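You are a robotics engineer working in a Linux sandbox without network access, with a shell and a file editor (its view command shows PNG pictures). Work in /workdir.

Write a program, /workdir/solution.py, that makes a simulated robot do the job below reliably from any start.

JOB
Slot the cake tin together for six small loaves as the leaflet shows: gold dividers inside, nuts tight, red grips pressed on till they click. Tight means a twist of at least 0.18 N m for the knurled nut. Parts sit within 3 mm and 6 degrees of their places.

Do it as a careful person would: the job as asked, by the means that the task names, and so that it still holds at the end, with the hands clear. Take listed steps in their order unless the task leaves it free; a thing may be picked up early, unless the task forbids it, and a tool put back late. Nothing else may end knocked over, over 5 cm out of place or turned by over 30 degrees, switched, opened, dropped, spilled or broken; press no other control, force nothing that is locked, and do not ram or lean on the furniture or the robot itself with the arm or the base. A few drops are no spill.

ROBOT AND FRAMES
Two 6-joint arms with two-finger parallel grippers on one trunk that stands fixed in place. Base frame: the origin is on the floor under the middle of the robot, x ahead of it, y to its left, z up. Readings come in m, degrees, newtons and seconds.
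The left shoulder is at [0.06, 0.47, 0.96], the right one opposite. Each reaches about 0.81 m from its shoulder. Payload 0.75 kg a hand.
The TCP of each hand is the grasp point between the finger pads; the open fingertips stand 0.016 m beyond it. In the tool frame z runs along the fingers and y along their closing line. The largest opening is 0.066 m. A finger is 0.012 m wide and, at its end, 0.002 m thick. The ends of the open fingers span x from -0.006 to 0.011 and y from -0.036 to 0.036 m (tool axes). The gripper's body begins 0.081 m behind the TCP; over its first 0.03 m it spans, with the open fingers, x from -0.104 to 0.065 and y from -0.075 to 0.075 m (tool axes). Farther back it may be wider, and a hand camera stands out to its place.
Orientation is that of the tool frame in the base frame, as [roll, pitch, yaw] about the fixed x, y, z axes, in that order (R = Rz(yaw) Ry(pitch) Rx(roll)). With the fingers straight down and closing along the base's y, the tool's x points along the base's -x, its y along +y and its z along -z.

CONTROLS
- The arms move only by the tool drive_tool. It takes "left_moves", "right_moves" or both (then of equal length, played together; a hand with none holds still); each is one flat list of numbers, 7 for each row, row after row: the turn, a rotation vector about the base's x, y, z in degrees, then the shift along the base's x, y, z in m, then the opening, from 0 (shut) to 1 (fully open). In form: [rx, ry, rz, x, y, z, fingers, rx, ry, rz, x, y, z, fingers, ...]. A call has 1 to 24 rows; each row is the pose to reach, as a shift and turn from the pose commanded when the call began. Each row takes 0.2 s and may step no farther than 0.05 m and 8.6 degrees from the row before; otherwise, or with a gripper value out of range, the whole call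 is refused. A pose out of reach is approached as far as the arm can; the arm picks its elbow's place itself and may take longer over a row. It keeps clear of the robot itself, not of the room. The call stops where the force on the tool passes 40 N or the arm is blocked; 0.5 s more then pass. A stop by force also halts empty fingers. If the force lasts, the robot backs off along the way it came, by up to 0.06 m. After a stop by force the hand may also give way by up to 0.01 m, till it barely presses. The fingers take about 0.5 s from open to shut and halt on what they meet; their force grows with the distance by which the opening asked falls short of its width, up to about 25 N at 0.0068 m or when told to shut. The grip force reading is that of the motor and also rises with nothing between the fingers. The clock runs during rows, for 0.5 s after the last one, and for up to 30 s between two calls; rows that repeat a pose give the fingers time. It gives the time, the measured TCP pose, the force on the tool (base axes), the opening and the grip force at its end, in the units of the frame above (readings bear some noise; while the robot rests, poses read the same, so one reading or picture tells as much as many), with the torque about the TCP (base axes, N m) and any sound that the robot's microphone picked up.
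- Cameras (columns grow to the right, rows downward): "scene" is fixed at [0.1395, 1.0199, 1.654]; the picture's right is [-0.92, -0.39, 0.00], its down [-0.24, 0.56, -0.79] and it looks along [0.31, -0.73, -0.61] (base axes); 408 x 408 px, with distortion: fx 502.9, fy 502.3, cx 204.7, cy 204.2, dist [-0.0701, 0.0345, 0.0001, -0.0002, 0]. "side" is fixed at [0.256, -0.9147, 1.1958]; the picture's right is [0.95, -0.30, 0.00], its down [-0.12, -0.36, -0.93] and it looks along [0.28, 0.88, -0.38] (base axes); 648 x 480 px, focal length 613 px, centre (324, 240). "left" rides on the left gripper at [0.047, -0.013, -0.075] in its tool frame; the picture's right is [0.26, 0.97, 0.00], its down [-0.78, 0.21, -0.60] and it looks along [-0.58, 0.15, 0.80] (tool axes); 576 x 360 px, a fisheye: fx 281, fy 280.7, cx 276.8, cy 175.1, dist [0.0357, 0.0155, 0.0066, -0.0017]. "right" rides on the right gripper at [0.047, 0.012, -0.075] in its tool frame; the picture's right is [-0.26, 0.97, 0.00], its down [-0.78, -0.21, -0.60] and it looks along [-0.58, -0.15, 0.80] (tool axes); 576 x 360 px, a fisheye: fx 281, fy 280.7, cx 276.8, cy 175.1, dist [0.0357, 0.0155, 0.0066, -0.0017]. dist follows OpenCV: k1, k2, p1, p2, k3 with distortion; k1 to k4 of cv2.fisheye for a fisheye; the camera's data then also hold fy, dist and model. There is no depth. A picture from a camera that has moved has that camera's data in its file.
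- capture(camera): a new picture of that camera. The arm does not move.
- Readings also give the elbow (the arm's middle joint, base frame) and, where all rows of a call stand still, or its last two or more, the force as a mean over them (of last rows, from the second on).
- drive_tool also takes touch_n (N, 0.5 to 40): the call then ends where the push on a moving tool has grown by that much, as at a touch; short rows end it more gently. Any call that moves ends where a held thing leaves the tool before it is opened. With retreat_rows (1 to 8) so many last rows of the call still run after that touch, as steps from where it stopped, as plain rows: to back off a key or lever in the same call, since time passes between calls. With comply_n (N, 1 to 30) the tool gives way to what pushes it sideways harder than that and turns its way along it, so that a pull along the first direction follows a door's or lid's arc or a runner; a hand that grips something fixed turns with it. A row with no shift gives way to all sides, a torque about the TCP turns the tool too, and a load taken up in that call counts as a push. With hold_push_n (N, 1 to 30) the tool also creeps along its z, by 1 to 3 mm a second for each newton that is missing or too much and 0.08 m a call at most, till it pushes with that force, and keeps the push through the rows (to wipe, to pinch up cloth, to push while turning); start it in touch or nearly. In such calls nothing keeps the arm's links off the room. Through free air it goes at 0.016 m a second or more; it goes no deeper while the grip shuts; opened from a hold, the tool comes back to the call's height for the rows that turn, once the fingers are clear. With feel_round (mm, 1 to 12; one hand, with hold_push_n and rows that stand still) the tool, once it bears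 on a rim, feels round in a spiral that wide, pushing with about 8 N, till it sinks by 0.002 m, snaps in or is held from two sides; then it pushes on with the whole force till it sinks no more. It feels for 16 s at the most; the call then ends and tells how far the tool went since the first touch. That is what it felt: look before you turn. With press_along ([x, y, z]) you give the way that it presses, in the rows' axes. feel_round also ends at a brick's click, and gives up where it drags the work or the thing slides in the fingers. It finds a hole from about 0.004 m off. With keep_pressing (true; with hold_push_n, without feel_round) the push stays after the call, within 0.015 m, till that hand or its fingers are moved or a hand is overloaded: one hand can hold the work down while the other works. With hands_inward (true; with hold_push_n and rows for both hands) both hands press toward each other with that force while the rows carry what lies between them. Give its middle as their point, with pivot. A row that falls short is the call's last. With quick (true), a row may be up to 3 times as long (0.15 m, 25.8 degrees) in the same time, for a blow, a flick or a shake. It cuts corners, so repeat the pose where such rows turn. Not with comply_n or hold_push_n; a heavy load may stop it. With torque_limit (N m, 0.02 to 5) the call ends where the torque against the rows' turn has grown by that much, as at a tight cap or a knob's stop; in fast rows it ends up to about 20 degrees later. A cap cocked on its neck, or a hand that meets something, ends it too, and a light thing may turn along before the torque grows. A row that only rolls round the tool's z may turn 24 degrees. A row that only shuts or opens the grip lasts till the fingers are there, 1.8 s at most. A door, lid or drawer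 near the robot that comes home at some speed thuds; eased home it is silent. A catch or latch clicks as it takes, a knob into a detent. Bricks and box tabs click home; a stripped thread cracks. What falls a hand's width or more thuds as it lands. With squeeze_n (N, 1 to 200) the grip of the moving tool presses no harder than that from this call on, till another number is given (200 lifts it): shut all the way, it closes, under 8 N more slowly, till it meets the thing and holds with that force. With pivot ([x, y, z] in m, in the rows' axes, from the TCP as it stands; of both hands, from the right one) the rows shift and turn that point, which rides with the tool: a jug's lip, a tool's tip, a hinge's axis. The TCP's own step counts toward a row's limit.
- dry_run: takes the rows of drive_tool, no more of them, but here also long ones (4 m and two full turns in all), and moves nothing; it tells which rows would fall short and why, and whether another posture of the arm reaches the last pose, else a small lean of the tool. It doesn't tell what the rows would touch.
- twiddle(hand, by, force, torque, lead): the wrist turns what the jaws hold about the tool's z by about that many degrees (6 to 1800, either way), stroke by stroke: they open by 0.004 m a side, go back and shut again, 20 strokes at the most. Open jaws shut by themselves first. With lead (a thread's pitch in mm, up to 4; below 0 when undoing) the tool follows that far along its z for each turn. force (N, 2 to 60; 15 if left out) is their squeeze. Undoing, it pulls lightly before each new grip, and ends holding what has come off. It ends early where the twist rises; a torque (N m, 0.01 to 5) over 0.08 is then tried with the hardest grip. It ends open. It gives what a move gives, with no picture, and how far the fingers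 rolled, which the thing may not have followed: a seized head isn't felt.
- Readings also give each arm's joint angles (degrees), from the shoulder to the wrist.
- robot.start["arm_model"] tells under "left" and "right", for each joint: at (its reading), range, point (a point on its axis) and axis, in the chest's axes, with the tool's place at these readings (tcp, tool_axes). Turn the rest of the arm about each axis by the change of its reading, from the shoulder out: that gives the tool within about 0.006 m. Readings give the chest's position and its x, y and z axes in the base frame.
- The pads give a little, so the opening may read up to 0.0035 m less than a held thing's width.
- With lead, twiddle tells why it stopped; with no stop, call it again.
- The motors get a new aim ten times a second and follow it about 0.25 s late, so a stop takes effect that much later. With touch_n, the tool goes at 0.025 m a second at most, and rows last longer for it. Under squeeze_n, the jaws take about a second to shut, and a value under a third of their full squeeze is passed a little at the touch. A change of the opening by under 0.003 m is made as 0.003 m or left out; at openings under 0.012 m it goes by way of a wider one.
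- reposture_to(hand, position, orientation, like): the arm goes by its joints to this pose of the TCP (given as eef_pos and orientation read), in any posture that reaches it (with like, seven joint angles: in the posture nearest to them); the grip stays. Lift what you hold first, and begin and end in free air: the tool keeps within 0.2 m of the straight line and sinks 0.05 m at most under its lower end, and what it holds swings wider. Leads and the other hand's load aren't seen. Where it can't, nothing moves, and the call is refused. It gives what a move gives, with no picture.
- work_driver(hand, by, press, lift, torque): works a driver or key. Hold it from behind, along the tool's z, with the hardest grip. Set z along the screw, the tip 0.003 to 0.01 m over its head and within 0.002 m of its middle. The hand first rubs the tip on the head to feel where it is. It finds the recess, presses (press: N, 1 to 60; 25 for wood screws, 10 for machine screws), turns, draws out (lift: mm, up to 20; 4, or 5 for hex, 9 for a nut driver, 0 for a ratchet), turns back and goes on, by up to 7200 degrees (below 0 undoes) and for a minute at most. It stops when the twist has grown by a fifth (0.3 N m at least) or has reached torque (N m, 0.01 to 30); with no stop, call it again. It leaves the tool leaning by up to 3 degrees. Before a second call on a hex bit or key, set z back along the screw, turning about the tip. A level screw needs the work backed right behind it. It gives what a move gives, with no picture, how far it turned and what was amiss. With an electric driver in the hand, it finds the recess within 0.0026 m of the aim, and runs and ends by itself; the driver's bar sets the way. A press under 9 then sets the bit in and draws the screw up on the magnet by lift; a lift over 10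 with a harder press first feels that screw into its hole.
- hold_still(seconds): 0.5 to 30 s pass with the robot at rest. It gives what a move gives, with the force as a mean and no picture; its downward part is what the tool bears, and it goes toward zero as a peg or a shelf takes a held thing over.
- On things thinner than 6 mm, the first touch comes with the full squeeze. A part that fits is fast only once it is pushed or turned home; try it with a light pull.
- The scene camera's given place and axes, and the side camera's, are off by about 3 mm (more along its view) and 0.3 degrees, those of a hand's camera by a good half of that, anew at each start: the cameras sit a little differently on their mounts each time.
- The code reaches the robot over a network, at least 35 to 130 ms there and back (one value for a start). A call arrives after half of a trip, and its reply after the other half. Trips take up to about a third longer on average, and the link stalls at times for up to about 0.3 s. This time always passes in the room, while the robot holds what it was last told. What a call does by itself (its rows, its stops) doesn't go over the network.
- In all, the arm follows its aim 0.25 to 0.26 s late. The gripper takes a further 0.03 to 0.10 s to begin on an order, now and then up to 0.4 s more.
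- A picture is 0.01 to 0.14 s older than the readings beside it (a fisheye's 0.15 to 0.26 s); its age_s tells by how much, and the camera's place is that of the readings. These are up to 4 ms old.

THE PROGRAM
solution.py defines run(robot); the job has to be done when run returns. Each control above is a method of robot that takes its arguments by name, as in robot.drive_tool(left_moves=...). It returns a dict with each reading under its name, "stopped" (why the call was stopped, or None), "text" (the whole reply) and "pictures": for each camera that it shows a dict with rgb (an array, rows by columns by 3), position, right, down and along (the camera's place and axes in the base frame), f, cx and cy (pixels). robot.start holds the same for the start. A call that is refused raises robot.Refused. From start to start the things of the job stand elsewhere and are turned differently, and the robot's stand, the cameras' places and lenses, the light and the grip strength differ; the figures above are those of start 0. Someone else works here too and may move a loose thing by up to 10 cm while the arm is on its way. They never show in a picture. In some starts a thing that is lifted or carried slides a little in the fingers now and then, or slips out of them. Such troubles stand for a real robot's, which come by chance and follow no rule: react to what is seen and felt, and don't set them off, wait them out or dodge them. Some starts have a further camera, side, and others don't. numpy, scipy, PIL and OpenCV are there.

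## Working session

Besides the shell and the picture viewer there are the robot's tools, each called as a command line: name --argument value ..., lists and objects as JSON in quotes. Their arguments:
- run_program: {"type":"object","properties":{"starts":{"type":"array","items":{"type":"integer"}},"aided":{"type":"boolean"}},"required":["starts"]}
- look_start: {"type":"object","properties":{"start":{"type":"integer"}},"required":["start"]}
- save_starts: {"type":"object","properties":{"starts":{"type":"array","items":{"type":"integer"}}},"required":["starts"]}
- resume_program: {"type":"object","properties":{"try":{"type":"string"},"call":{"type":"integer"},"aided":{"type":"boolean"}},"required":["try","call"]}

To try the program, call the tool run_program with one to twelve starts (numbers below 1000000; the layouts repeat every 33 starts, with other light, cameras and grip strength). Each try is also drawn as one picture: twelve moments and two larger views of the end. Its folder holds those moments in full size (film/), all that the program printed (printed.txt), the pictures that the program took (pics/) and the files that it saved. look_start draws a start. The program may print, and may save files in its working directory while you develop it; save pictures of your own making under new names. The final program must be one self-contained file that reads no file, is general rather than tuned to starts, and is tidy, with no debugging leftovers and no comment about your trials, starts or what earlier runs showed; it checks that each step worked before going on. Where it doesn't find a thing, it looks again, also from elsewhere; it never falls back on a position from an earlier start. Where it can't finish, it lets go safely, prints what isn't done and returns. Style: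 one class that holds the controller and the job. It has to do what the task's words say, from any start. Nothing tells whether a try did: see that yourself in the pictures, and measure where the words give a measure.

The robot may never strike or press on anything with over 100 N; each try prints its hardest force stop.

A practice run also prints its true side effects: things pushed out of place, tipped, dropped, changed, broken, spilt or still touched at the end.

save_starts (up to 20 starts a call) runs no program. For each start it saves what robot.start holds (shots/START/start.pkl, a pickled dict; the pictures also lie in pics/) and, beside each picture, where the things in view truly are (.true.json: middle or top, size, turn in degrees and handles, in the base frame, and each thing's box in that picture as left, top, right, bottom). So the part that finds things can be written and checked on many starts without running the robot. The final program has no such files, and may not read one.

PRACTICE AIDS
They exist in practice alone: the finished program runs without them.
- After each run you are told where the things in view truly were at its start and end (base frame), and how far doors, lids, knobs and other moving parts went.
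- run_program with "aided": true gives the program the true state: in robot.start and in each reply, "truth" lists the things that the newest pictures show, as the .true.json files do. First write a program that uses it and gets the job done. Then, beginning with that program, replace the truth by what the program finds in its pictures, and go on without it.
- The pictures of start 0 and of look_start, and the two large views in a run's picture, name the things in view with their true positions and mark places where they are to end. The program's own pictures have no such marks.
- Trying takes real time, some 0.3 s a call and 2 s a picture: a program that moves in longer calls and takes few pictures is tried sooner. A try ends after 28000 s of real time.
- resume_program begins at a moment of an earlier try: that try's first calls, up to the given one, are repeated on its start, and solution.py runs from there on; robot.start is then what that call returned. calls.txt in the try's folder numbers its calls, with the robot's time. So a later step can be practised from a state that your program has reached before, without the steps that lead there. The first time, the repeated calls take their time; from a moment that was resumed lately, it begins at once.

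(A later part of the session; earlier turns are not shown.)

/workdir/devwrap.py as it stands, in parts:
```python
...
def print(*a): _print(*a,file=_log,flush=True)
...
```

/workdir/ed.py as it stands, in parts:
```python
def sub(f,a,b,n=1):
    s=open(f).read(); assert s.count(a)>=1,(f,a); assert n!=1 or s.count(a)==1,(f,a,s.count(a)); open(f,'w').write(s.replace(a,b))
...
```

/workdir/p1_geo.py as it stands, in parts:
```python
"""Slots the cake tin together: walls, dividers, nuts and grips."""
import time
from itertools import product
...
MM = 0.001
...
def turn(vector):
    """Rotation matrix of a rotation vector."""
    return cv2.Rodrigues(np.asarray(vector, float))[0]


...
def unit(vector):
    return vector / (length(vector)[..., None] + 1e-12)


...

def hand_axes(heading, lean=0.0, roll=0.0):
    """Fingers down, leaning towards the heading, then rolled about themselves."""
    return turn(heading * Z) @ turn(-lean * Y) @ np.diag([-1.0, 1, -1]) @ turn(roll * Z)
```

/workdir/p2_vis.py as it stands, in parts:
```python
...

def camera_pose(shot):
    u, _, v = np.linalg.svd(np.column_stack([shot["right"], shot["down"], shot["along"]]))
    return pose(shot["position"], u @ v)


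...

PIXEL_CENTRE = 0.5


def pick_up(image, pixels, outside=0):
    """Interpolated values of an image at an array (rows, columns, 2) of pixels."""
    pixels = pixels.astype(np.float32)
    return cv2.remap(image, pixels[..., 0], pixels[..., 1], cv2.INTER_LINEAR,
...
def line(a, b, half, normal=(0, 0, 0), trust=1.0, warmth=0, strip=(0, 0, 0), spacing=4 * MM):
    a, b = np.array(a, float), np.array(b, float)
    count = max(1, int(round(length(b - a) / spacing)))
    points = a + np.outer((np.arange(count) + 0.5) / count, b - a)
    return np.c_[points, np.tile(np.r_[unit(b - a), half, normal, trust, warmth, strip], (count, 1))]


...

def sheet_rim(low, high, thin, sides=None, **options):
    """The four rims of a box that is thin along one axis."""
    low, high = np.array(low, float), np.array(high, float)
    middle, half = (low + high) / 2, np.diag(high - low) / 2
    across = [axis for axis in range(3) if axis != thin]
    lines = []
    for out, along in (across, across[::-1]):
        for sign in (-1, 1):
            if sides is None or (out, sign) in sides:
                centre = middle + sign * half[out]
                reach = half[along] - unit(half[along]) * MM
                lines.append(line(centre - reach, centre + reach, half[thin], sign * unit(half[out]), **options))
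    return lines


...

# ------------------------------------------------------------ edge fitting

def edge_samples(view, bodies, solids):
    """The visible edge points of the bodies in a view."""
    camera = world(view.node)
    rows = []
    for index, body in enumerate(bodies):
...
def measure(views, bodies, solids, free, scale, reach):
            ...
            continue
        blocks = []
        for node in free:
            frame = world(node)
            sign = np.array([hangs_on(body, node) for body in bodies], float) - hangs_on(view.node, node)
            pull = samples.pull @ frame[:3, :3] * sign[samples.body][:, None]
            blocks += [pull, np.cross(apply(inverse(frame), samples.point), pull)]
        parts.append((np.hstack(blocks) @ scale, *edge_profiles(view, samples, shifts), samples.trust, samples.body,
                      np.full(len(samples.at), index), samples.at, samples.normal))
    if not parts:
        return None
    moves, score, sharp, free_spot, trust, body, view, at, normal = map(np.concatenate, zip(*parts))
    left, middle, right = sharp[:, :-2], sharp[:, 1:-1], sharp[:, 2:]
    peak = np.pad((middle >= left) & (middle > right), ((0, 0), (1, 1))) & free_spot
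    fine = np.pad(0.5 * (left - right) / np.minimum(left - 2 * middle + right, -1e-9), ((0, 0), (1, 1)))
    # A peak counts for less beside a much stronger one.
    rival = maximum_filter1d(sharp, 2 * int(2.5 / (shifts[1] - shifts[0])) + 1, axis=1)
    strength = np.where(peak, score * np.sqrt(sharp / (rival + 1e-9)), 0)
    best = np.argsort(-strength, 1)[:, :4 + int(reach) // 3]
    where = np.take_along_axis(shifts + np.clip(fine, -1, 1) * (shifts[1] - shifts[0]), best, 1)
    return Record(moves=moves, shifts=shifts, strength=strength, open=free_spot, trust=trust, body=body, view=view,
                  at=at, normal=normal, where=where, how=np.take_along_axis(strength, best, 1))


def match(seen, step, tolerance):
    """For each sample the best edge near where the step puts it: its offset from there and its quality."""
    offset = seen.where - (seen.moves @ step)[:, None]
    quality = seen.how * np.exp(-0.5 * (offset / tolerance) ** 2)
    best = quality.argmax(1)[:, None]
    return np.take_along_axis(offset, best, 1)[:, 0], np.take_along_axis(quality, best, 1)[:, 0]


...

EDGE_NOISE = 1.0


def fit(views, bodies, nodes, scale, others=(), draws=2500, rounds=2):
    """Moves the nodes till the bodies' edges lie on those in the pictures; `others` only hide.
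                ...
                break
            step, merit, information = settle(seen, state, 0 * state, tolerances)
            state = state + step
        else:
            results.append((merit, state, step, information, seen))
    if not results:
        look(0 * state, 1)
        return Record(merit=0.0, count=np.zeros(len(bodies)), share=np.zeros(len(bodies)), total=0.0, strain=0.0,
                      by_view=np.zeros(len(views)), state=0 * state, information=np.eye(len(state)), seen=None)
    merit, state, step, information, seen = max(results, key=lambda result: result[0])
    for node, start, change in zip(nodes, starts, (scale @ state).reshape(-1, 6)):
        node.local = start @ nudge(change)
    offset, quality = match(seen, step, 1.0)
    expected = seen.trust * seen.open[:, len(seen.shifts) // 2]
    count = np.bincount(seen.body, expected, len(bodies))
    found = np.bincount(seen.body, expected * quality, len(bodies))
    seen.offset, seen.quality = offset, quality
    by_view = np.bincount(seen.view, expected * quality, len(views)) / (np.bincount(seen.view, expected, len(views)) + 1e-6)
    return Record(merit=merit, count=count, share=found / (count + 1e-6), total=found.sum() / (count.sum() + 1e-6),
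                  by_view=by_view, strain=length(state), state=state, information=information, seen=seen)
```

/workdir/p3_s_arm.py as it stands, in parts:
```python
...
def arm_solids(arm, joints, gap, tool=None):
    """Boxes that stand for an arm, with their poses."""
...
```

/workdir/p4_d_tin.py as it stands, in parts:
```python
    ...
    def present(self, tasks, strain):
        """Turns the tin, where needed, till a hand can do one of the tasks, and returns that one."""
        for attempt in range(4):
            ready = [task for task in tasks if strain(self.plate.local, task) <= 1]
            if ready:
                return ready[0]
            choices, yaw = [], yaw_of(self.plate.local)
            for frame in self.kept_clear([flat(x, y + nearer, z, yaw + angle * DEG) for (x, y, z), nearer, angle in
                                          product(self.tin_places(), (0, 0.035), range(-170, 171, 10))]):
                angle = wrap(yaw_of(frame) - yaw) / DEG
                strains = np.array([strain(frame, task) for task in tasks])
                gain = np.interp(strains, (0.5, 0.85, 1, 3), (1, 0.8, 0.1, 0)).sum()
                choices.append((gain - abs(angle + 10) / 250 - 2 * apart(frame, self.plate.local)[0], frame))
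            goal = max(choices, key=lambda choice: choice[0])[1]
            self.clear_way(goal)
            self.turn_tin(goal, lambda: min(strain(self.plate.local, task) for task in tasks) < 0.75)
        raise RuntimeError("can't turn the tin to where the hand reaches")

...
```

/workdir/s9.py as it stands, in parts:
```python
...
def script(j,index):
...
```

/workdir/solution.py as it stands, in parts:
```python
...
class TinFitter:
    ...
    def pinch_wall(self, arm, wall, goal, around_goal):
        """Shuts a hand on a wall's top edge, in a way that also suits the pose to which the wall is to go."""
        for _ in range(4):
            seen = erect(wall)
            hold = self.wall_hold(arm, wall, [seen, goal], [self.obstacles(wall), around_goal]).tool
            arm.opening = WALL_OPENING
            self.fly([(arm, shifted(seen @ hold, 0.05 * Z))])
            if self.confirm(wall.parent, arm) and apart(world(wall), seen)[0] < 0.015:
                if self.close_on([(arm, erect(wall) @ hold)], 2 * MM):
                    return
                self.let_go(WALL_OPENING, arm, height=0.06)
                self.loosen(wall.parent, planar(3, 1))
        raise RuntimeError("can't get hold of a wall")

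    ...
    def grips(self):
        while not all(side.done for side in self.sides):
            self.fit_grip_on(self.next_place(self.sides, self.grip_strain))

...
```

```bash
cd /workdir && cat p3_parts.py p3_q_loose.py p3_r_hand.py p3_s_arm.py
```

```text
# --------------------------------------------------------------- the parts

TABLE = 0.74
PLATE_HALF, PLATE_THICK, WALL_FOOT = 0.12, 2.5 * MM, 3.8 * MM
STUD_AT, STUD_TOP, STUD_RADIUS = (0.099, 0.099), 0.084, 3 * MM
PEG_AT, PEG_HIGH = 0.108, 18 * MM
WALL_HALF, WALL_HIGH = 0.114, 0.07
LONG_ROWS, CROSS_ROWS = (-0.09, 0.0, 0.09), (-0.09, -0.03, 0.03, 0.09)
SLOT_HALF, SLOT_DEEP, SLOT_MOUTH = 1.5 * MM, 0.035, 3 * MM
BOARD_THICK, CLIP_LONG = 8 * MM, 16 * MM
NUT_SEAT = 0.0813
SWEEP = 0.177  # room that the plate needs to turn


def wall_shape(slots, upward):
    """A wall along x, standing on its origin."""
    half, gap = MM * Y, SLOT_HALF + SLOT_MOUTH
    cut, whole, out = (WALL_HIGH, 0, Z) if upward else (0, WALL_HIGH, -Z)
    root = cut - out[2] * SLOT_DEEP
    lines = [line((-WALL_HALF + MM, 0, whole), (WALL_HALF - MM, 0, whole), half, -out, 0.5 if upward else 1)]
    lines += [line((end * WALL_HALF, 0, MM), (end * WALL_HALF, 0, WALL_HIGH - MM), half, end * X) for end in (-1, 1)]
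    for slot in slots:
        lines.append(line((slot, 0, root + out[2] * MM), (slot, 0, cut - out[2] * 4 * MM), half, strip=SLOT_HALF * X))
    boxes = [((-WALL_HALF, -MM, min(root, whole)), (WALL_HALF, MM, max(root, whole)))]
    ends = [-WALL_HALF - SLOT_HALF, *slots, WALL_HALF + SLOT_HALF]
    for a, b in zip(ends, ends[1:]):
        lines.append(line((a + gap, 0, cut), (b - gap, 0, cut), half, out, 1 if upward else 0.5))
        boxes.append(((a + SLOT_HALF, -MM, min(root, cut)), (b - SLOT_HALF, MM, max(root, cut))))
    return make_shape(lines, boxes)


def wall_seat(row, crossing):
    """The place of a wall on the plate."""
    return flat(row, 0, WALL_FOOT, 90 * DEG) if crossing else flat(0, row, WALL_FOOT)


def plate_shape():
    """The floor plate, on the table under its origin; the side walls run along x."""
    slab = (-PLATE_HALF, -PLATE_HALF, 0), (PLATE_HALF, PLATE_HALF, PLATE_THICK)
    lines, boxes = sheet_rim(*slab, 2, warmth=1), [slab]
    for x in (-PEG_AT, PEG_AT):
        for y in LONG_ROWS:
            for side in (-3.5 * MM, 3.5 * MM):
                peg = (x - 4 * MM, y + side - 2 * MM, PLATE_THICK), (x + 4 * MM, y + side + 2 * MM, PEG_HIGH)
                boxes.append(peg)
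    rods = [(i * STUD_AT[0], j * STUD_AT[1], 4 * MM, STUD_TOP - MM, STUD_RADIUS, 1.0) for i in (-1, 1) for j in (-1, 1)]
    return make_shape(lines, boxes, rods)


def stand_shape(half, rows, clip_at):
    """A stand, on the table under its origin, with clips for walls that run along x."""
    board = (-half[0], -half[1], 0), (half[0], half[1], BOARD_THICK)
    lines, boxes = sheet_rim(*board, 2, trust=0.7), [board]
    for y in rows:
        for x in (-clip_at, clip_at):
            boxes.append(((x - CLIP_LONG / 2, y - 5 * MM, BOARD_THICK), (x + CLIP_LONG / 2, y + 5 * MM, 0.028)))
    return make_shape(lines, boxes)


LONG_WALL, CROSS_WALL = wall_shape(CROSS_ROWS, True), wall_shape(LONG_ROWS, False)
PLATE = plate_shape()
SMALL_ROWS, LARGE_ROWS = (0.02, 0.075, 0.13), (-0.09, -0.03, 0.03, 0.09)
SMALL_STAND, LARGE_STAND = stand_shape((0.135, 0.16), SMALL_ROWS, 0.06), stand_shape((0.16, 0.135), LARGE_ROWS, 0.05)


def off_board(frame, shape, place):
    """How far a place lies outside the outline of a stand's board or the plate, and the way out in its axes."""
    local = apply(inverse(frame), place)[:2]
    beyond = np.abs(local) - shape.boxes[0, 1, :2]
    return length(beyond) if beyond.min() > 0 else beyond.max(), np.sign(local) * (beyond == beyond.max())


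def seen_colours(views, points, solids):
    """The logarithms of the colours that each view shows at some points; not a number where it can't see them."""
    colours = []
    for view in views:
        camera = world(view.node)
        pixels = project(view.shot, apply(inverse(camera), points))
        seen = (in_picture(view.shot, pixels) & (pick_up(view.free, pixels[None])[0] > 0.99)
                & ~hidden(camera[:3, 3], points, solids + view.solids))
        colours.append(np.where(seen[:, None], np.log(pick_up(view.smooth, pixels[None])[0] + 10), np.nan))
    return np.array(colours)


def peg_darkness(views, frame, solids):
    """How much darker than the plate beside them the two middle pairs of pegs look, if the plate lies so."""
    found = []
    for x in (-PEG_AT, PEG_AT):
        pegs = [(x, y * MM, z * MM) for y in (-3.5, 3.5) for z in (4, 8, 12)]
        beside = [(x - np.sign(x) * 4 * MM, y * MM, PLATE_THICK) for y in (-45, -35, -25, 25, 35, 45)]
        for light in seen_colours(views, apply(frame, pegs + beside), solids).mean(2):
            if not np.isnan(light).any():
                found.append(np.median(light[6:]) - np.sort(light[:6])[:2].mean())
    return found


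def goldness(views, walls, solids):
    """For each wall, how much yellower than the others it looks."""
    face = np.array([(x * MM, 0, z * MM) for x in (-102, -75, -45, -15, 15, 45, 75, 102) for z in (45, 53, 61)])
    total = np.zeros(len(walls))
    for view in views:
        sights = np.array([unit(apply(inverse(world(wall)), world(view.node)[:3, 3]))[1] for wall in walls])
        points = np.vstack([apply(world(wall), face + np.sign(side) * MM * Y) for wall, side in zip(walls, sights)])
        colours = seen_colours([view], points, solids)[0]
        yellow = np.ma.masked_invalid(colours[:, 0] - colours[:, 2]).reshape(len(walls), -1)
        plain = (yellow.count(1) > 5) & (np.abs(sights) > 0.15)
        if plain.sum() > 1:
            yellow = np.ma.median(yellow[plain], 1)
            total[plain] += yellow - yellow.mean()
    return total


# ---------------------------------------------------------- nuts and grips

NUT_RADIUS, NUT_HALF = 13.4 * MM, 7.5 * MM
GRIP_HALF, GRIP_ROOT = MM * np.array([22, 8, 11.5]), 2.7 * MM
THREAD, NUT_HOLD, NUT_OPENING, PITCH = 6.2 * MM, 0.013, 0.043, 1 * MM
STROKE, FIRST_ROLL = 163 * DEG, -100 * DEG
SWING_HEIGHT = TABLE + WALL_HIGH + 0.031  # of the TCP, for the open fingers to pass over the walls
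LIGHT_SQUEEZE, SNUG_SQUEEZE, TIGHT_TWIST, WRIST_FRICTION = 10, 18, 0.235, 0.03


def nut_shape(on_wood):
    """A nut around its middle, with the face that shows towards z: seen from afar on the wood, or from close by."""
    if on_wood:
        rim, hole = ring(NUT_HALF * Z, NUT_RADIUS, 0, 28), ring(NUT_HALF * Z, 2.9 * MM, 0, 10, trust=0.7)
        rim[:, 13] = 1
    else:
        face = (NUT_HALF - MM) * Z
        rim, hole = ring(face, 13.1 * MM, 0, 28, trust=0.6), ring(face, 3.25 * MM, 0, 16, trust=1.5)
    core = np.array([0.68 * NUT_RADIUS, 0.68 * NUT_RADIUS, rim[0, 2]])
    shape = make_shape([rim, hole], [(-core, core)])
    shape.points = np.vstack([rim[:, :3], rim[::2, :3] * (1, 1, -1)])
    return shape


def grip_shape():
    """A grip around its middle, along x, with its slot open towards -z."""
    x, y, z = GRIP_HALF
    lines = box_edges(-GRIP_HALF + 0.2 * MM, GRIP_HALF - 0.2 * MM, spacing=2.5 * MM)
    boxes = [((-x, -y, GRIP_ROOT), (x, y, z))]
    for side in (-1, 1):
        lines.append(line((-x, side * y, GRIP_ROOT), (x, side * y, GRIP_ROOT), np.zeros(3), trust=1.5,
                          strip=0.6 * MM * Z, spacing=2.5 * MM))
        lines.append(line((-x, side * 2.7 * MM, -z), (x, side * 2.7 * MM, -z), np.zeros(3), spacing=2.5 * MM))
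        boxes.append(np.sort([(-x, side * MM, -z), (x, side * y, GRIP_ROOT)], 0))
    return make_shape(lines, boxes)


NUT, TAKEN_NUT, GRIP = nut_shape(True), nut_shape(False), grip_shape()


def grip_seat(row):
    """The place of a grip on the plate."""
    return pose((0, row, WALL_FOOT + WALL_HIGH - GRIP_ROOT))


def spot_nuts(view, solids, low, high):
    """Places where a view shows a dark hole in a grey disc, the likeliest first."""
    grid = table_grid(low, high, TABLE + 0.019, MM)
    pixels, seen = grid_pixels(view, grid, solids)
    logs = np.log(pick_up(view.smooth, pixels, 255) + 10)
    light, cool = cv2.GaussianBlur(logs.mean(2), (0, 0), 0.8), logs[..., 2] - logs[..., 0]
    around = np.zeros((17, 17), np.uint8)
    around[tuple(np.round(circle(7.5, 24) + 8).astype(int).T)] = 1
    hole = np.where(seen, cv2.erode(light, around) - light, 0)
    spots = np.argwhere((hole > 0.04) & (hole == cv2.dilate(hole, np.ones((11, 11), np.uint8))))
    if not len(spots):
        return []
    inner, outer = (pick_up(cool, spots[:, None, ::-1] + circle(radius)) for radius in (8, 20))
    merit = np.sqrt(hole[tuple(spots.T)]) * (np.percentile(inner, 20, 1) - np.percentile(outer, 60, 1))
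    return [pose(grid[tuple(spots[i])]) for i in np.argsort(-merit)[:8] if merit[i] > 0.004]


def redness(view):
    """How surely each pixel shows red plastic, from 0 to 1."""
    if view.red is None:
        logs = np.log(view.smooth + 8)
        red = logs[..., 0] - 2 * logs[..., 1] + logs[..., 2]
        view.red = np.clip((red - np.median(red) - 0.17) / 0.16, 0, 1) * (logs[..., 0] - logs[..., 1] > 0.3)
    return view.red


def spot_grips(view, solids, low, high):
    """Level poses of the red patches in a view that are as large as a grip, along their length."""
    grid = table_grid(low, high, TABLE + 0.017, 2 * MM)
    pixels, seen = grid_pixels(view, grid, solids)
    count, labels = cv2.connectedComponents(((pick_up(redness(view), pixels) > 0.5) & seen).astype(np.uint8))
    found = []
    for label in np.flatnonzero(np.bincount(labels.ravel())[1:] * 4 > 300) + 1:
        points = grid[labels == label].astype(np.float32)
        middle, size, angle = cv2.minAreaRect(points[:, :2] / MM)
        if max(size) < 110:
            found.append(flat(*np.multiply(middle, MM), points[0, 2], (angle + 90 * (size[1] > size[0])) * DEG))
    return found


def red_overlap(view, grip):
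    """The pixels around a grip's outline that the picture's red agrees with, and those that it doesn't."""
    pixels = project(view.shot, apply(inverse(world(view.node)) @ grip, box_corners(-GRIP_HALF, GRIP_HALF)))
    if not in_picture(view.shot, pixels, -40).all():
        return 0.0, 0.0
    drawn = np.zeros(view.free.shape, np.uint8)
    cv2.fillConvexPoly(drawn, cv2.convexHull(np.round(pixels * 16).astype(np.int32)), 255, cv2.LINE_AA, 4)
    near = (cv2.dilate(drawn, np.ones((15, 15), np.uint8)) > 0) * view.free * (view.smooth[..., 0] > 0.4 * view.level)
    drawn, red = drawn / 255, redness(view)
    return np.sum(near * np.minimum(drawn, red)), np.sum(near * np.abs(drawn - red))


def dark_marks(view, grip):
    """How well the dark lines on a grip's faces agree with its groove and slot, from -1 to 1."""
    to_camera = inverse(world(view.node)) @ grip

    def darkness(middle, across, width):
        offsets = np.add.outer(np.linspace(-1, 1, 5) * MM, np.array([-1, 0, 1]) * width).ravel()
        points = middle + offsets[:, None, None] * across + np.linspace(-16, 16, 9)[:, None] * MM * X
        pixels = project(view.shot, apply(to_camera, points))
        seen = (pick_up(view.free, pixels) > 0.99).all(0)
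        if seen.sum() < 3:
            return 0.0
        light = np.log(pick_up(view.smooth, pixels).sum(2) + 20)[:, seen].mean(1).reshape(-1, 3)
        return np.clip(np.max(light[:, ::2].min(1) - light[:, 1]) / (25 * width), 0, 1)

    agreement = 0.0
    for normal in (Y, -Y, Z, -Z):
        face = normal * GRIP_HALF
        facing = np.clip(2 * unit(inverse(to_camera)[:3, 3] - face) @ normal - 0.6, 0, 1)
        if normal[1]:
            agreement += facing * (darkness(face + GRIP_ROOT * Z, Z, 2.5 * MM) - darkness(face - GRIP_ROOT * Z, Z, 2.5 * MM))
        else:
            agreement += facing * (0.5 - darkness(face, Y, 5 * MM)) * normal[2]
    return agreement


def slide_to(frame, eye, height):
    """The pose, slid along the line of sight to a height."""
    return pose(eye + (frame[:3, 3] - eye) * (height - eye[2]) / (frame[2, 3] - eye[2]), frame)


def fit_nut(views, spot, floors, edge, others):
    """The pose of a nut whose hole shows at a spot: flat on one of the floors, or leaning on an edge."""
    eye, results = world(views[-1].node)[:3, 3], []
    rests = [(floor, 0) for floor in floors] + [(TABLE, lean * DEG) for lean in (22, 38) if edge is not None]
    for floor, lean in rests:
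        face = pose(spot[:3, 3], turn((edge or 0) * Z) @ turn(lean * Y))
        face = slide_to(face, eye, floor + NUT_RADIUS * np.sin(lean) + 2 * NUT_HALF * np.cos(lean))
        node = make_node(face @ pose(-NUT_HALF * Z), None, NUT)
        doubt = spread((3, 3, 0.8), (2, 5, 0) if lean else (0.4, 0.4, 0))
        merit = fit(views, [node], [node], doubt, others, draws=400, rounds=3).total
        results.append(Record(frame=node.local, merit=merit, flat=not lean))
    return max(results, key=lambda result: result.merit + 0.05 * result.flat)


def fit_grip(views, spot, floors, edge, others):
    """The pose of a grip near a level spot, whichever way up it lies."""
    eye, results = world(views[-1].node)[:3, 3], []
    for along, yaw, quarter in product((0, 3 * MM, -3 * MM), (0, 90 * DEG), range(4)):
        if quarter == 0 and any(result.merit > 1.15 for result in results):
            break
        node = make_node(spot @ flat(along, 0, -4 * MM, yaw))
        grip = make_node(pose(axes=turn(quarter * 90 * DEG * X)), node, GRIP)
        loose = fit(views, [grip], [node], spread((3, 3, 4), (10, 6, 6)), others, draws=1200, rounds=3)
        level, low = flat(*node.local[:3, 3], yaw_of(node.local)), apply(world(grip), GRIP.points)[:, 2].min()
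        frame = slide_to(world(grip), eye, level[2, 3] + TABLE - low) if low < TABLE + 9 * MM else world(grip)
        result = Record(frame=frame, merit=loose.total - 0.01 * loose.strain ** 2, flat=False)
        for height in np.add(floors, GRIP_HALF[2 - quarter % 2]):
            if abs(height - level[2, 3]) < 9 * MM and not result.flat:
                node.local = slide_to(level, eye, height)
                lying = fit(views, [grip], [node], spread((2, 2, 0.6), (0.4, 0.4, 3)), others, draws=300)
                if lying.total > (0.6 if edge is None else 0.85) * loose.total:
                    result = Record(frame=world(grip), merit=lying.total, flat=True)
        agree, differ = np.sum([red_overlap(view, result.frame) for view in views], 0)
        result.merit += 2 * (agree / (agree + differ + 1) - 0.8)
        result.merit += 0.3 * np.mean([dark_marks(view, result.frame) for view in views])
        results.append(result)
    return max(results, key=lambda result: result.merit)


def roll_cost(arm, part, frame):
    """How badly it serves to let go of a nut or grip in this pose: nuts are wanted flat, grips on their slots.

    A grip that stays on its side should at least be turned, best with its slot to the arm's right.
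    """
    tilt = angle_between(frame[:3, 2], Z) / DEG
    if part.name == "nut":
        return np.interp(tilt, (0, 42, 50), (0, 2, 20))
    slot = np.arctan2(-frame[1, 2], -frame[0, 2]) - bearing(arm, frame[:3, 3])
    awkward = 1 + np.sin(slot) + 3 * (apart(frame, world(part))[1] < 30 * DEG)
    upended = 40 * max(0, abs(frame[2, 0]) - 0.25)
    return np.interp(tilt, (0, 18, 30, 45, 90, 125, 145), (0, 1.5, 12, 12, 8, 10, 22)) + awkward * (tilt > 30) + upended

# ---------------------------------------------------------------- the hand

OPEN, TIP, PAD_X = 0.066, 0.016, 3 * MM
# One finger, in tool axes with y counted outwards from its pad: three edges that show, and three convex lumps.
FINGER_EDGES = MM * np.array([[(8, 0.3, 16), (-2.3, 0.3, 16)], [(-2.3, 0.3, 16), (-26.9, 7.2, -52)],
                              [(8.1, 0.7, 16), (18.8, 22.1, -35)]])
FINGER_LUMPS = [MM * np.array([(x, y, z) for x, z, *across in lump for y in across]) for lump in (
    [(8, 16, 0, 1), (-2.3, 16, 0, 1), (-27, -52, 7, 22), (19, -35, 5, 22), (-27, -62, 7, 25)],
    [(19, -36, 5, 25), (25, -43, 6, 25), (27, -50, 6, 25), (25, -58, 7, 25), (-25, -62, 7, 25)],
    [(19, -56, 7, 26), (19, -90, 9, 26), (-20, -56, 7, 26), (-20, -90, 9, 26)])]


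BODY_LUMPS = [box_corners(*box) * MM for box in (((-104, -75, -125), (65, 75, -81)), ((30, -35, -110), (68, 35, -68)),
                                                 ((-50, -50, -230), (50, 50, -110)))]
FINGER_FACES, BODY_FACES = ([np.unique(ConvexHull(lump).equations.round(6), axis=0) for lump in lumps]
                            for lumps in (FINGER_LUMPS, BODY_LUMPS))


def hand_points(tool, gap):
    """The corners of a hand."""
    fingers = np.vstack(FINGER_LUMPS) + gap / 2 * Y
    return apply(tool, np.vstack([fingers, fingers * (1, -1, 1), *BODY_LUMPS]))


HAND_BALLS = MM * np.array([(0, 50, -98, 36), (0, -50, -98, 36), (-70, 0, -115, 52), (40, 0, -98, 46), (0, 0, -130, 55),
                            (0, 0, -195, 50), (0, 35, -50, 34), (0, -35, -50, 34), (0, 0, -5, 42)])


def hands_gap(a, b):
    """The room between two hands, for tool poses or arrays of them."""
    a, b = (np.einsum("...ij,kj->...ki", tool[..., :3, :3], HAND_BALLS[:, :3]) + tool[..., None, :3, 3]
            for tool in (np.asarray(a), np.asarray(b)))
    return np.min(length(a[..., None, :] - b[..., None, :, :]) - np.add.outer(*[HAND_BALLS[:, 3]] * 2), (-2, -1))


def room(tool, gap, points, floor):
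    """The least distance of a hand's fingers, and of its body, from these points and from the floor."""
    local = apply(inverse(tool), points)
    local = local[length(local + 0.08 * Z) < 0.2]
    folded = np.c_[local[:, 0], np.abs(local[:, 1]) - gap / 2, local[:, 2]]
    heights = hand_points(tool, gap)[:, 2] - floor
    count = 8 * len(BODY_LUMPS)
    return [min(low.min(), *((spots @ faces[:, :3].T + faces[:, 3]).max(1).min(initial=1) for faces in lumps))
            for spots, lumps, low in ((folded, FINGER_FACES, heights[:-count] + 0.01), (local, BODY_FACES, heights[-count:]))]


def pinch(point, axes, depth):
    """The tool pose with these axes whose pads are centred on a point and reach so far below it."""
    corners = np.array([(8 * MM, 0, TIP), (-2.3 * MM, 0, TIP)]) @ axes.T
    back = (-depth - (corners[:, 2].min() - corners[:, 2].mean())) / axes[2, 2]
    return pose(point + axes[:, 2] * back - corners.mean(0), axes)


def finger_shape(gap):
    return make_shape([line(*(edge + gap / 2 * Y) * (1, side, 1), np.zeros(3), spacing=2 * MM)
                       for edge in FINGER_EDGES for side in (-1, 1)])


def finger_mask(shot, mount, gap):
    """The pixels of a hand camera that show the hand's own fingers or lie outside the lens."""
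    rows, columns = shot["rgb"].shape[:2]
    grid = np.stack(np.meshgrid(np.arange(1, columns, 3), np.arange(1, rows, 3)), -1)
    sight = rays(shot, grid)
    covered = sight[:, 2] < np.cos(1.08)
    sight = sight @ mount[:3, :3].T
    for lump in FINGER_LUMPS:
        for side in (-1, 1):
            faces = ConvexHull((lump + gap / 2 * Y) * (1, side, 1) - mount[:3, 3]).equations
            closing = sight @ faces[:, :3].T
            times = -faces[:, 3] / np.where(np.abs(closing) < 1e-9, 1e-9, closing)
            enter = np.where(closing < 0, times, 0).max(1)
            covered |= enter < np.where(closing >= 0, times, 1).min(1)
    mask = cv2.resize(covered.reshape(grid.shape[:2]).astype(np.uint8), (columns, rows), interpolation=cv2.INTER_NEAREST)
    return cv2.dilate(mask, cv2.getStructuringElement(cv2.MORPH_ELLIPSE, (11, 11)))


def find_mount(shot, gap, given):
    """The camera's true place on the hand, from a picture of its own open fingers."""
    node = make_node(given)
    fingers = make_node(np.eye(4), shape=finger_shape(gap))
    result = fit([make_view(shot, node)], [fingers], [node], spread((1.6, 1.6, 3), 0.15), draws=1000)
    return node.local if result.total > 0.3 else given

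# ---------------------------------------------------------------- the arms

def arm_geometry(start, side):
    """Link lengths and joint ranges of an arm. Joints are counted as on the right arm, in radians."""
    model = start["arm_model"][side]
    shoulder, elbow, wrist = (np.array(model["point"][i]) for i in (1, 3, 5))
    signs = np.array([-1, 1, 1, -1, 1, -1]) if side == "left" else np.ones(6)
    used = [0, 1, 3, 4, 5, 6]
    upper = elbow - shoulder
    at = np.array(model["at"])[used] * DEG
    outward = turn(signs[0] * at[0] * Z) @ X
    return Record(side=side, shoulder=shoulder + start["chest position"], upper=length(upper), fore=length(wrist - elbow),
                  span=length(model["tcp"] - wrist), crook=np.arctan2(upper @ outward, upper[2]) - at[1],
                  limits=np.sort(np.array(model["range"])[used] * DEG * signs[:, None], 1))


def forward(arm, joints):
    """The tool's pose at these joint angles, with the elbow and the wrist."""
    waist = turn(joints[0] * Z)
    elbow = arm.shoulder + arm.upper * waist @ turn((joints[1] + arm.crook) * Y) @ Z
    forearm = waist @ turn((joints[1] + joints[2]) * Y)
    wrist = elbow + arm.fore * forearm @ Z
    axes = forearm @ turn(joints[3] * Z) @ turn(joints[4] * Y) @ turn(joints[5] * Z)
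    return pose(wrist + arm.span * axes @ Z, axes), elbow, wrist


def stretch(arm, tool):
    """The distance from the shoulder to the wrist, as a share of the straight arm."""
    return length(tool[:3, 3] - arm.span * tool[:3, 2] - arm.shoulder) / (arm.upper + arm.fore)


def backward(arm, tool):
    """The joint angles of a tool pose, with the elbow up and the wrist bent down."""
    wrist = tool[:3, 3] - arm.span * tool[:3, 2] - arm.shoulder
    bend = np.arccos(np.clip((wrist @ wrist - arm.upper ** 2 - arm.fore ** 2) / (2 * arm.upper * arm.fore), -1, 1))
    waist = np.arctan2(wrist[1], wrist[0])
    lift = (np.arctan2(np.hypot(*wrist[:2]), wrist[2]) - arm.crook
            - np.arctan2(arm.fore * np.sin(bend), arm.upper + arm.fore * np.cos(bend)))
    rest = (turn(waist * Z) @ turn((lift + bend + arm.crook) * Y)).T @ tool[:3, :3]
    return np.array([waist, lift, bend + arm.crook, np.arctan2(rest[1, 2], rest[0, 2]),
                     np.arccos(np.clip(rest[2, 2], -1, 1)), np.arctan2(rest[2, 1], -rest[2, 0])])


def jacobian(arm, joints):
    """How the tool shifts and turns, in base axes, with each joint."""
    tool, elbow, wrist = forward(arm, joints)
    pitch = turn(joints[0] * Z) @ Y
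    forearm = unit(wrist - elbow)
    axes = np.array([Z, pitch, pitch, forearm, turn(joints[3] * forearm) @ pitch, tool[:3, 2]])
    points = np.array([arm.shoulder, arm.shoulder, elbow, wrist, wrist, wrist])
    return np.vstack([np.cross(axes, tool[:3, 3] - points).T, axes.T])


def gravity_torques(arm, joints):
    """A rough figure for what the arm's own weight asks of each joint."""
    tool, elbow, wrist = forward(arm, joints)
    columns = jacobian(arm, joints)
    torques = np.zeros(6)
    for mass, centre, carried_by in ((0.8, (arm.shoulder + 2 * elbow) / 3, 2), (0.75, (elbow + wrist) / 2, 3),
                                     (0.8, apply(tool, (-0.015, 0, -0.12)), 6)):
        weight = -9.81 * mass * Z
        torques[:carried_by] += (np.r_[weight, np.cross(centre - tool[:3, 3], weight)] @ columns)[:carried_by]
    return torques


SOFTNESS = DEG * np.array([0.15, 0.12, 0.2, 0.5, 0.3, 6])


def lag_model(arm, joints):
    """How far each joint sags, and half the play within which its friction holds it."""
    torques = gravity_torques(arm, joints)
    return (SOFTNESS * (1, 1, 1, 1, 1, 0) * torques,
            DEG * (np.array([0.14, 0.05, 0.35, 0.15, 0.23, 0.1]) + np.array([0, 0.105, 0, 0, 0, 0]) * np.abs(torques)))


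DRIFT = spread(0.6, 0.15)
# How far an arm may be off: joint zeros, joints' flex under load, shoulder's place, tool's place, and the rest.
ARM_DOUBT = np.r_[DEG * np.array([3, 0.7, 0.9, 4, 2.5, 3.5]), DEG * np.array([0, 0.2, 0.2, 0.2, 0.2, 0]),
                  spread((5, 4, 2.5), (0.3, 0.3, 0)), spread(0.8, 0.3), DRIFT]


def true_pose(arm, joints, errors):
    """Where the tool really is at these readings."""
    zeros, flex, base, tool, drift = errors.reshape(5, 6)
    frame = forward(arm, joints + zeros + flex * gravity_torques(arm, joints))[0]
    return pose(arm.shoulder) @ nudge(base) @ pose(-arm.shoulder) @ frame @ nudge(tool + drift)


def error_link(arm, joints, errors):
    """How the tool shifts and turns, in its own axes, with each of an arm's errors."""
    back = inverse(true_pose(arm, joints, errors))
    return np.column_stack([step_of(back @ true_pose(arm, joints, errors + change)) / 1e-5
                            for change in 1e-5 * np.eye(len(errors))])


def arm_doubt(arm):
    """The covariance of an arm's errors: together they turn the hand by degrees, but shift it by millimetres only."""
    place = (0.45, arm.shoulder[1] / 2, 0.9)
    link = error_link(arm, backward(arm, pose(place, hand_axes(bearing(arm, place)))), 0 * ARM_DOUBT)[:3]
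    doubt = np.diag(ARM_DOUBT ** 2)
    return doubt - doubt @ link.T @ np.linalg.solve(link @ doubt @ link.T + (3 * MM) ** 2 * np.eye(3), link @ doubt)


def joints_for(arm, goal):
    """The readings at which the tool really is at the goal."""
    zeros, flex, base, tool, drift = arm.errors.reshape(5, 6)
    frame = pose(arm.shoulder) @ inverse(nudge(base)) @ pose(-arm.shoulder) @ goal @ inverse(nudge(tool + drift))
    joints = backward(arm, frame) - zeros
    return joints - flex * gravity_torques(arm, joints)


EASY_REACH, FULL_REACH = 0.93, 0.972
BENCH_EDGE = np.array([0.16, 0.86])


def trunk_gap(tool):
    """The room between a hand and the front edge of the bench that carries the arms."""
    return (length(np.maximum(apply(tool, HAND_BALLS[:, :3])[:, ::2] - BENCH_EDGE, 0)) - HAND_BALLS[:, 3]).min()


def effort(arm, tool):
    """How awkward a pose is for an arm: 0 when easy, 1 at the limit of what it does precisely."""
    shunned = [2 - np.sum(np.divide(apart(tool, other), (0.06, 20 * DEG))) for other in arm.unreached]
    tool = shifted(tool, -arm.errors[12:15])
    joints = backward(arm, tool)
    return max(0, (stretch(arm, tool) - EASY_REACH) / (FULL_REACH - EASY_REACH), (35 - joints[4] / DEG) / 20,
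               *(1.4 - np.minimum(joints - arm.limits[:, 0], arm.limits[:, 1] - joints) / (20 * DEG)),
               1.2 - trunk_gap(tool) / 0.025, *shunned)


def within_reach(arm, tool):
    """The pose, drawn in towards the shoulder as far as needed."""
    wrist = tool[:3, 3] - arm.span * tool[:3, 2] - arm.shoulder - arm.errors[12:15]
    most = np.sqrt(max((FULL_REACH * (arm.upper + arm.fore)) ** 2 - wrist[2] ** 2, 0.01))
    return shifted(tool, wrist * (1, 1, 0) * min(0, most / length(wrist[:2]) - 1))


def bearing(arm, point):
    """The heading from an arm's shoulder to a point."""
    return np.arctan2(point[1] - arm.shoulder[1], point[0] - arm.shoulder[0])


def between(a, b, share):
    """The pose part of the way from one pose to another."""
    return pose(a[:3, 3] + share * (b[:3, 3] - a[:3, 3]), turn(share * turn_of(b @ inverse(a))) @ a[:3, :3])


def apart(a, b):
    """Distance and angle between two poses."""
    return length(a[:3, 3] - b[:3, 3]), length(turn_of(inverse(a) @ b))


HAND_BOXES = MM * np.array([[(-22, -75, -115), (22, 75, -81)], [(-104, -35, -150), (0, 35, -81)],
                            [(0, -30, -125), (65, 30, -81)], [(-35, -35, -215), (35, 35, -100)]])


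def arm_solids(arm, joints, gap, tool=None):
    """Boxes that stand for an arm, with their poses."""
    read, elbow, wrist = forward(arm, joints)
    fingers = [np.sort(np.array([(-x, gap / 2, low), (x * 0.8, gap / 2 + thick, high)]) * (1, side, 1), 0)
               for x, thick, low, high in MM * np.array([(9, 7, 0, 16), (17, 14, -20, 0), (27, 25, -81, -20)])
               for side in (-1, 1)]
    solids = [(read if tool is None else tool, np.vstack([HAND_BOXES, fingers]))]
    pitch = turn(joints[0] * Z) @ Y
    for a, b, half in ((arm.shoulder - 0.13 * Z, arm.shoulder, 0.07), (arm.shoulder, elbow, 0.05), (elbow, wrist, 0.04)):
        axes = np.column_stack([np.cross(pitch, unit(b - a)), pitch, unit(b - a)])
        solids.append((pose(a, axes), np.array([[(-half, -half, -0.03), (half, half, length(b - a) + 0.03)]])))
    return solids
```

```bash
cd /workdir && grep -nE "\.seen\b|seen\.at|seen\.normal|hand_axes\([^()]*,[^()]*,|roll=|sides=|arm_solids\(|sweep\(" p[1-5]_*.py | cut -c1-170; python - <<'E'
from ed import *
sub('p2_vis.py',"    offset, quality = match(seen, step, 1.0)\n    expected","    quality = match(seen, step, 1.0)[1]\n    expected")
sub('p2_vis.py',"    seen.offset, seen.quality = offset, quality\n","")
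sub('p2_vis.py',", information=np.eye(len(state)), seen=None)",", information=np.eye(len(state)))")
sub('p2_vis.py',", information=information, seen=seen)",", information=information)")
sub('p2_vis.py',"np.full(len(samples.at), index), samples.at, samples.normal))","np.full(len(samples.at), index)))")
sub('p2_vis.py',"trust, body, view, at, normal = map","trust, body, view = map")
sub('p2_vis.py',"                  at=at, normal=normal, where=where,","                  where=where,")
sub('p2_vis.py',"PIXEL_CENTRE = 0.5\n\n\n","")
sub('p2_vis.py',"cameras\n\ndef camera_pose","cameras\n\nPIXEL_CENTRE = 0.5\n\n\ndef camera_pose")
sub('p2_vis.py',"EDGE_NOISE = 1.0\n\n\n","")
sub('p2_vis.py',"edge fitting\n\ndef edge_samples","edge fitting\n\nEDGE_NOISE = 1.0  # pixels\n\n\ndef edge_samples")
sub('p2_vis.py','''def sheet_rim(low, high, thin, sides=None, **options):''','''def sheet_rim(low, high, thin, **options):''')
sub('p2_vis.py','''            if sides is None or (out, sign) in sides:
                centre = middle + sign * half[out]
                reach = half[along] - unit(half[along]) * MM
                lines.append(line(centre - reach, centre + reach, half[thin], sign * unit(half[out]), **options))
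''','''            centre = middle + sign * half[out]
            reach = half[along] - unit(half[along]) * MM
            lines.append(line(centre - reach, centre + reach, half[thin], sign * unit(half[out]), **options))
''')
sub('p1_geo.py','''def hand_axes(heading, lean=0.0, roll=0.0):
    """Fingers down, leaning towards the heading, then rolled about themselves."""
    return turn(heading * Z) @ turn(-lean * Y) @ np.diag([-1.0, 1, -1]) @ turn(roll * Z)''','''def hand_axes(heading, lean=0.0):
    """Fingers down, leaning towards the heading."""
    return turn(heading * Z) @ turn(-lean * Y) @ np.diag([-1.0, 1, -1])''')
sub('p3_s_arm.py','''def arm_solids(arm, joints, gap, tool=None):
    """Boxes that stand for an arm, with their poses."""
    read, elbow, wrist''','''def arm_solids(arm, joints, gap, tool):
    """Boxes that stand for an arm, with their poses."""
    _, elbow, wrist''')
sub('p3_s_arm.py',"[(read if tool is None else tool, np.vstack","[(tool, np.vstack")
sub('p3_q_loose.py',"    count, labels = cv2.connected","    _, labels = cv2.connected")
sub('p4_d_tin.py','''        for attempt in range(4):
            ready =''','''        for _ in range(4):
            ready =''')
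sub('p1_geo.py','"""Slots the cake tin together: walls, dividers, nuts and grips."""\n','''"""Slots the cake tin together in the leaflet's order: side walls, middle divider, end walls, cross dividers, nuts, grips.

The parts' poses and the arms' own errors are estimated together, by fitting the parts' edges to the pictures.
Both hands turn the tin on the table so that each stud and side wall comes within the left hand's reach.
A wall counts as done when it is seen in its place, a nut when it has borne the twist, a grip when it has clicked.
Poses are 4 x 4 matrices in the base frame, in metres and radians.
"""
''')
E
cat > mk.sh <<'E'
#!/bin/bash
# mk.sh script.py -> dev solution ; mk.sh -> final solution
cd /workdir
if [ -n "$1" ]; then cat p[1-4]_*.py devwrap.py $1 > solution.py; else cat p[1-5]_*.py > solution.py; fi
python - <<'P'
import re,ast
s=open('/workdir/solution.py').read()
s=re.sub(r'\n+(# -----)',r'\n\n\n\1',s); ast.parse(s); open('/workdir/solution.py','w').write(s)
P
wc -l solution.py
E
./mk.sh; grep -nE "hand_axes\(" solution.py | cut -c1-160 | wc -l; python - <<'E'
import ast
t=ast.parse(open('/workdir/solution.py').read())
# check arities of all calls to module-level functions and self.methods
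F={n.name:n for n in t.body if isinstance(n,ast.FunctionDef)}
C=[n for n in t.body if isinstance(n,ast.ClassDef)][0]; M={n.name:n for n in C.body if isinstance(n,ast.FunctionDef)}
for c in ast.walk(t):
    if isinstance(c,ast.Call):
        f=None;off=0
        if isinstance(c.func,ast.Name) and c.func.id in F: f=F[c.func.id]
        elif isinstance(c.func,ast.Attribute) and isinstance(c.func.value,ast.Name) and c.func.value.id=='self':
            if c.func.attr not in M: print('no method',c.func.attr); continue
            f=M[c.func.attr]; off=0 if f.decorator_list else 1
        if f and not any(isinstance(a,ast.Starred) for a in c.args):
            n=len(f.args.args)-off; names=[a.arg for a in f.args.args+f.args.kwonlyargs]
            if (len(c.args)>n and not f.args.vararg) or len(c.args)+len(c.keywords)<n-len(f.args.defaults) or any(k.arg and k.arg not in names and not f.args.kwarg for k in c.keywords): print('bad call',f.name,c.lineno)
print('checked')
E
timeout 300 python sim.py 0 2>&1 | tail -3 | cut -c1-400
```

```text
p1_geo.py:105:def hand_axes(heading, lean=0.0, roll=0.0):
p2_vis.py:125:def sheet_rim(low, high, thin, sides=None, **options):
p2_w_sweep.py:40:def sweep(views, node, bodies, low, high, yaws, solids=(), size=4 * MM, count=3):
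p3_s_arm.py:158:def arm_solids(arm, joints, gap, tool=None):
p4_a_core.py:153:        return [solid for arm in arms for solid in arm_solids(arm, arm.joints, arm.gap, arm.hand.local)]
p4_b_survey.py:11:            for frame, merit in sweep(some, node, group, low, high, yaws, solids_of(known), count=2):
2854 solution.py
12
checked
0 cpu31 t763 n482 move_nut h810 move_grip h810 roll91 slide_l37 turn15/15 slide_s50 l(-14,24,0.9) l(-14,32,0.5) slide_s17 l(1,32,0.4) r(-18,0,0.0) r(-18,0,0.0) r(-18,0,0.0) r(-18,0,0.0) h810 nut0.1 turn9/9 h810 nut0.1 turn15/17n h810 nut0.1 turn16/19n h810 nut0.1 h855 press(32,0.3) turn11/11nn move_grip h810 roll6 h810 press(32,0.3) {}
```

```bash
cd /workdir && cp solution.py final_085.py && mkdir -p bak14 && cp p[1-5]_*.py devwrap.py bak14/; ls runs/084_start136 | grep -v ck_
```

```text
calls.txt
film
film.png
log.txt
pics
printed.txt
solution.py
```

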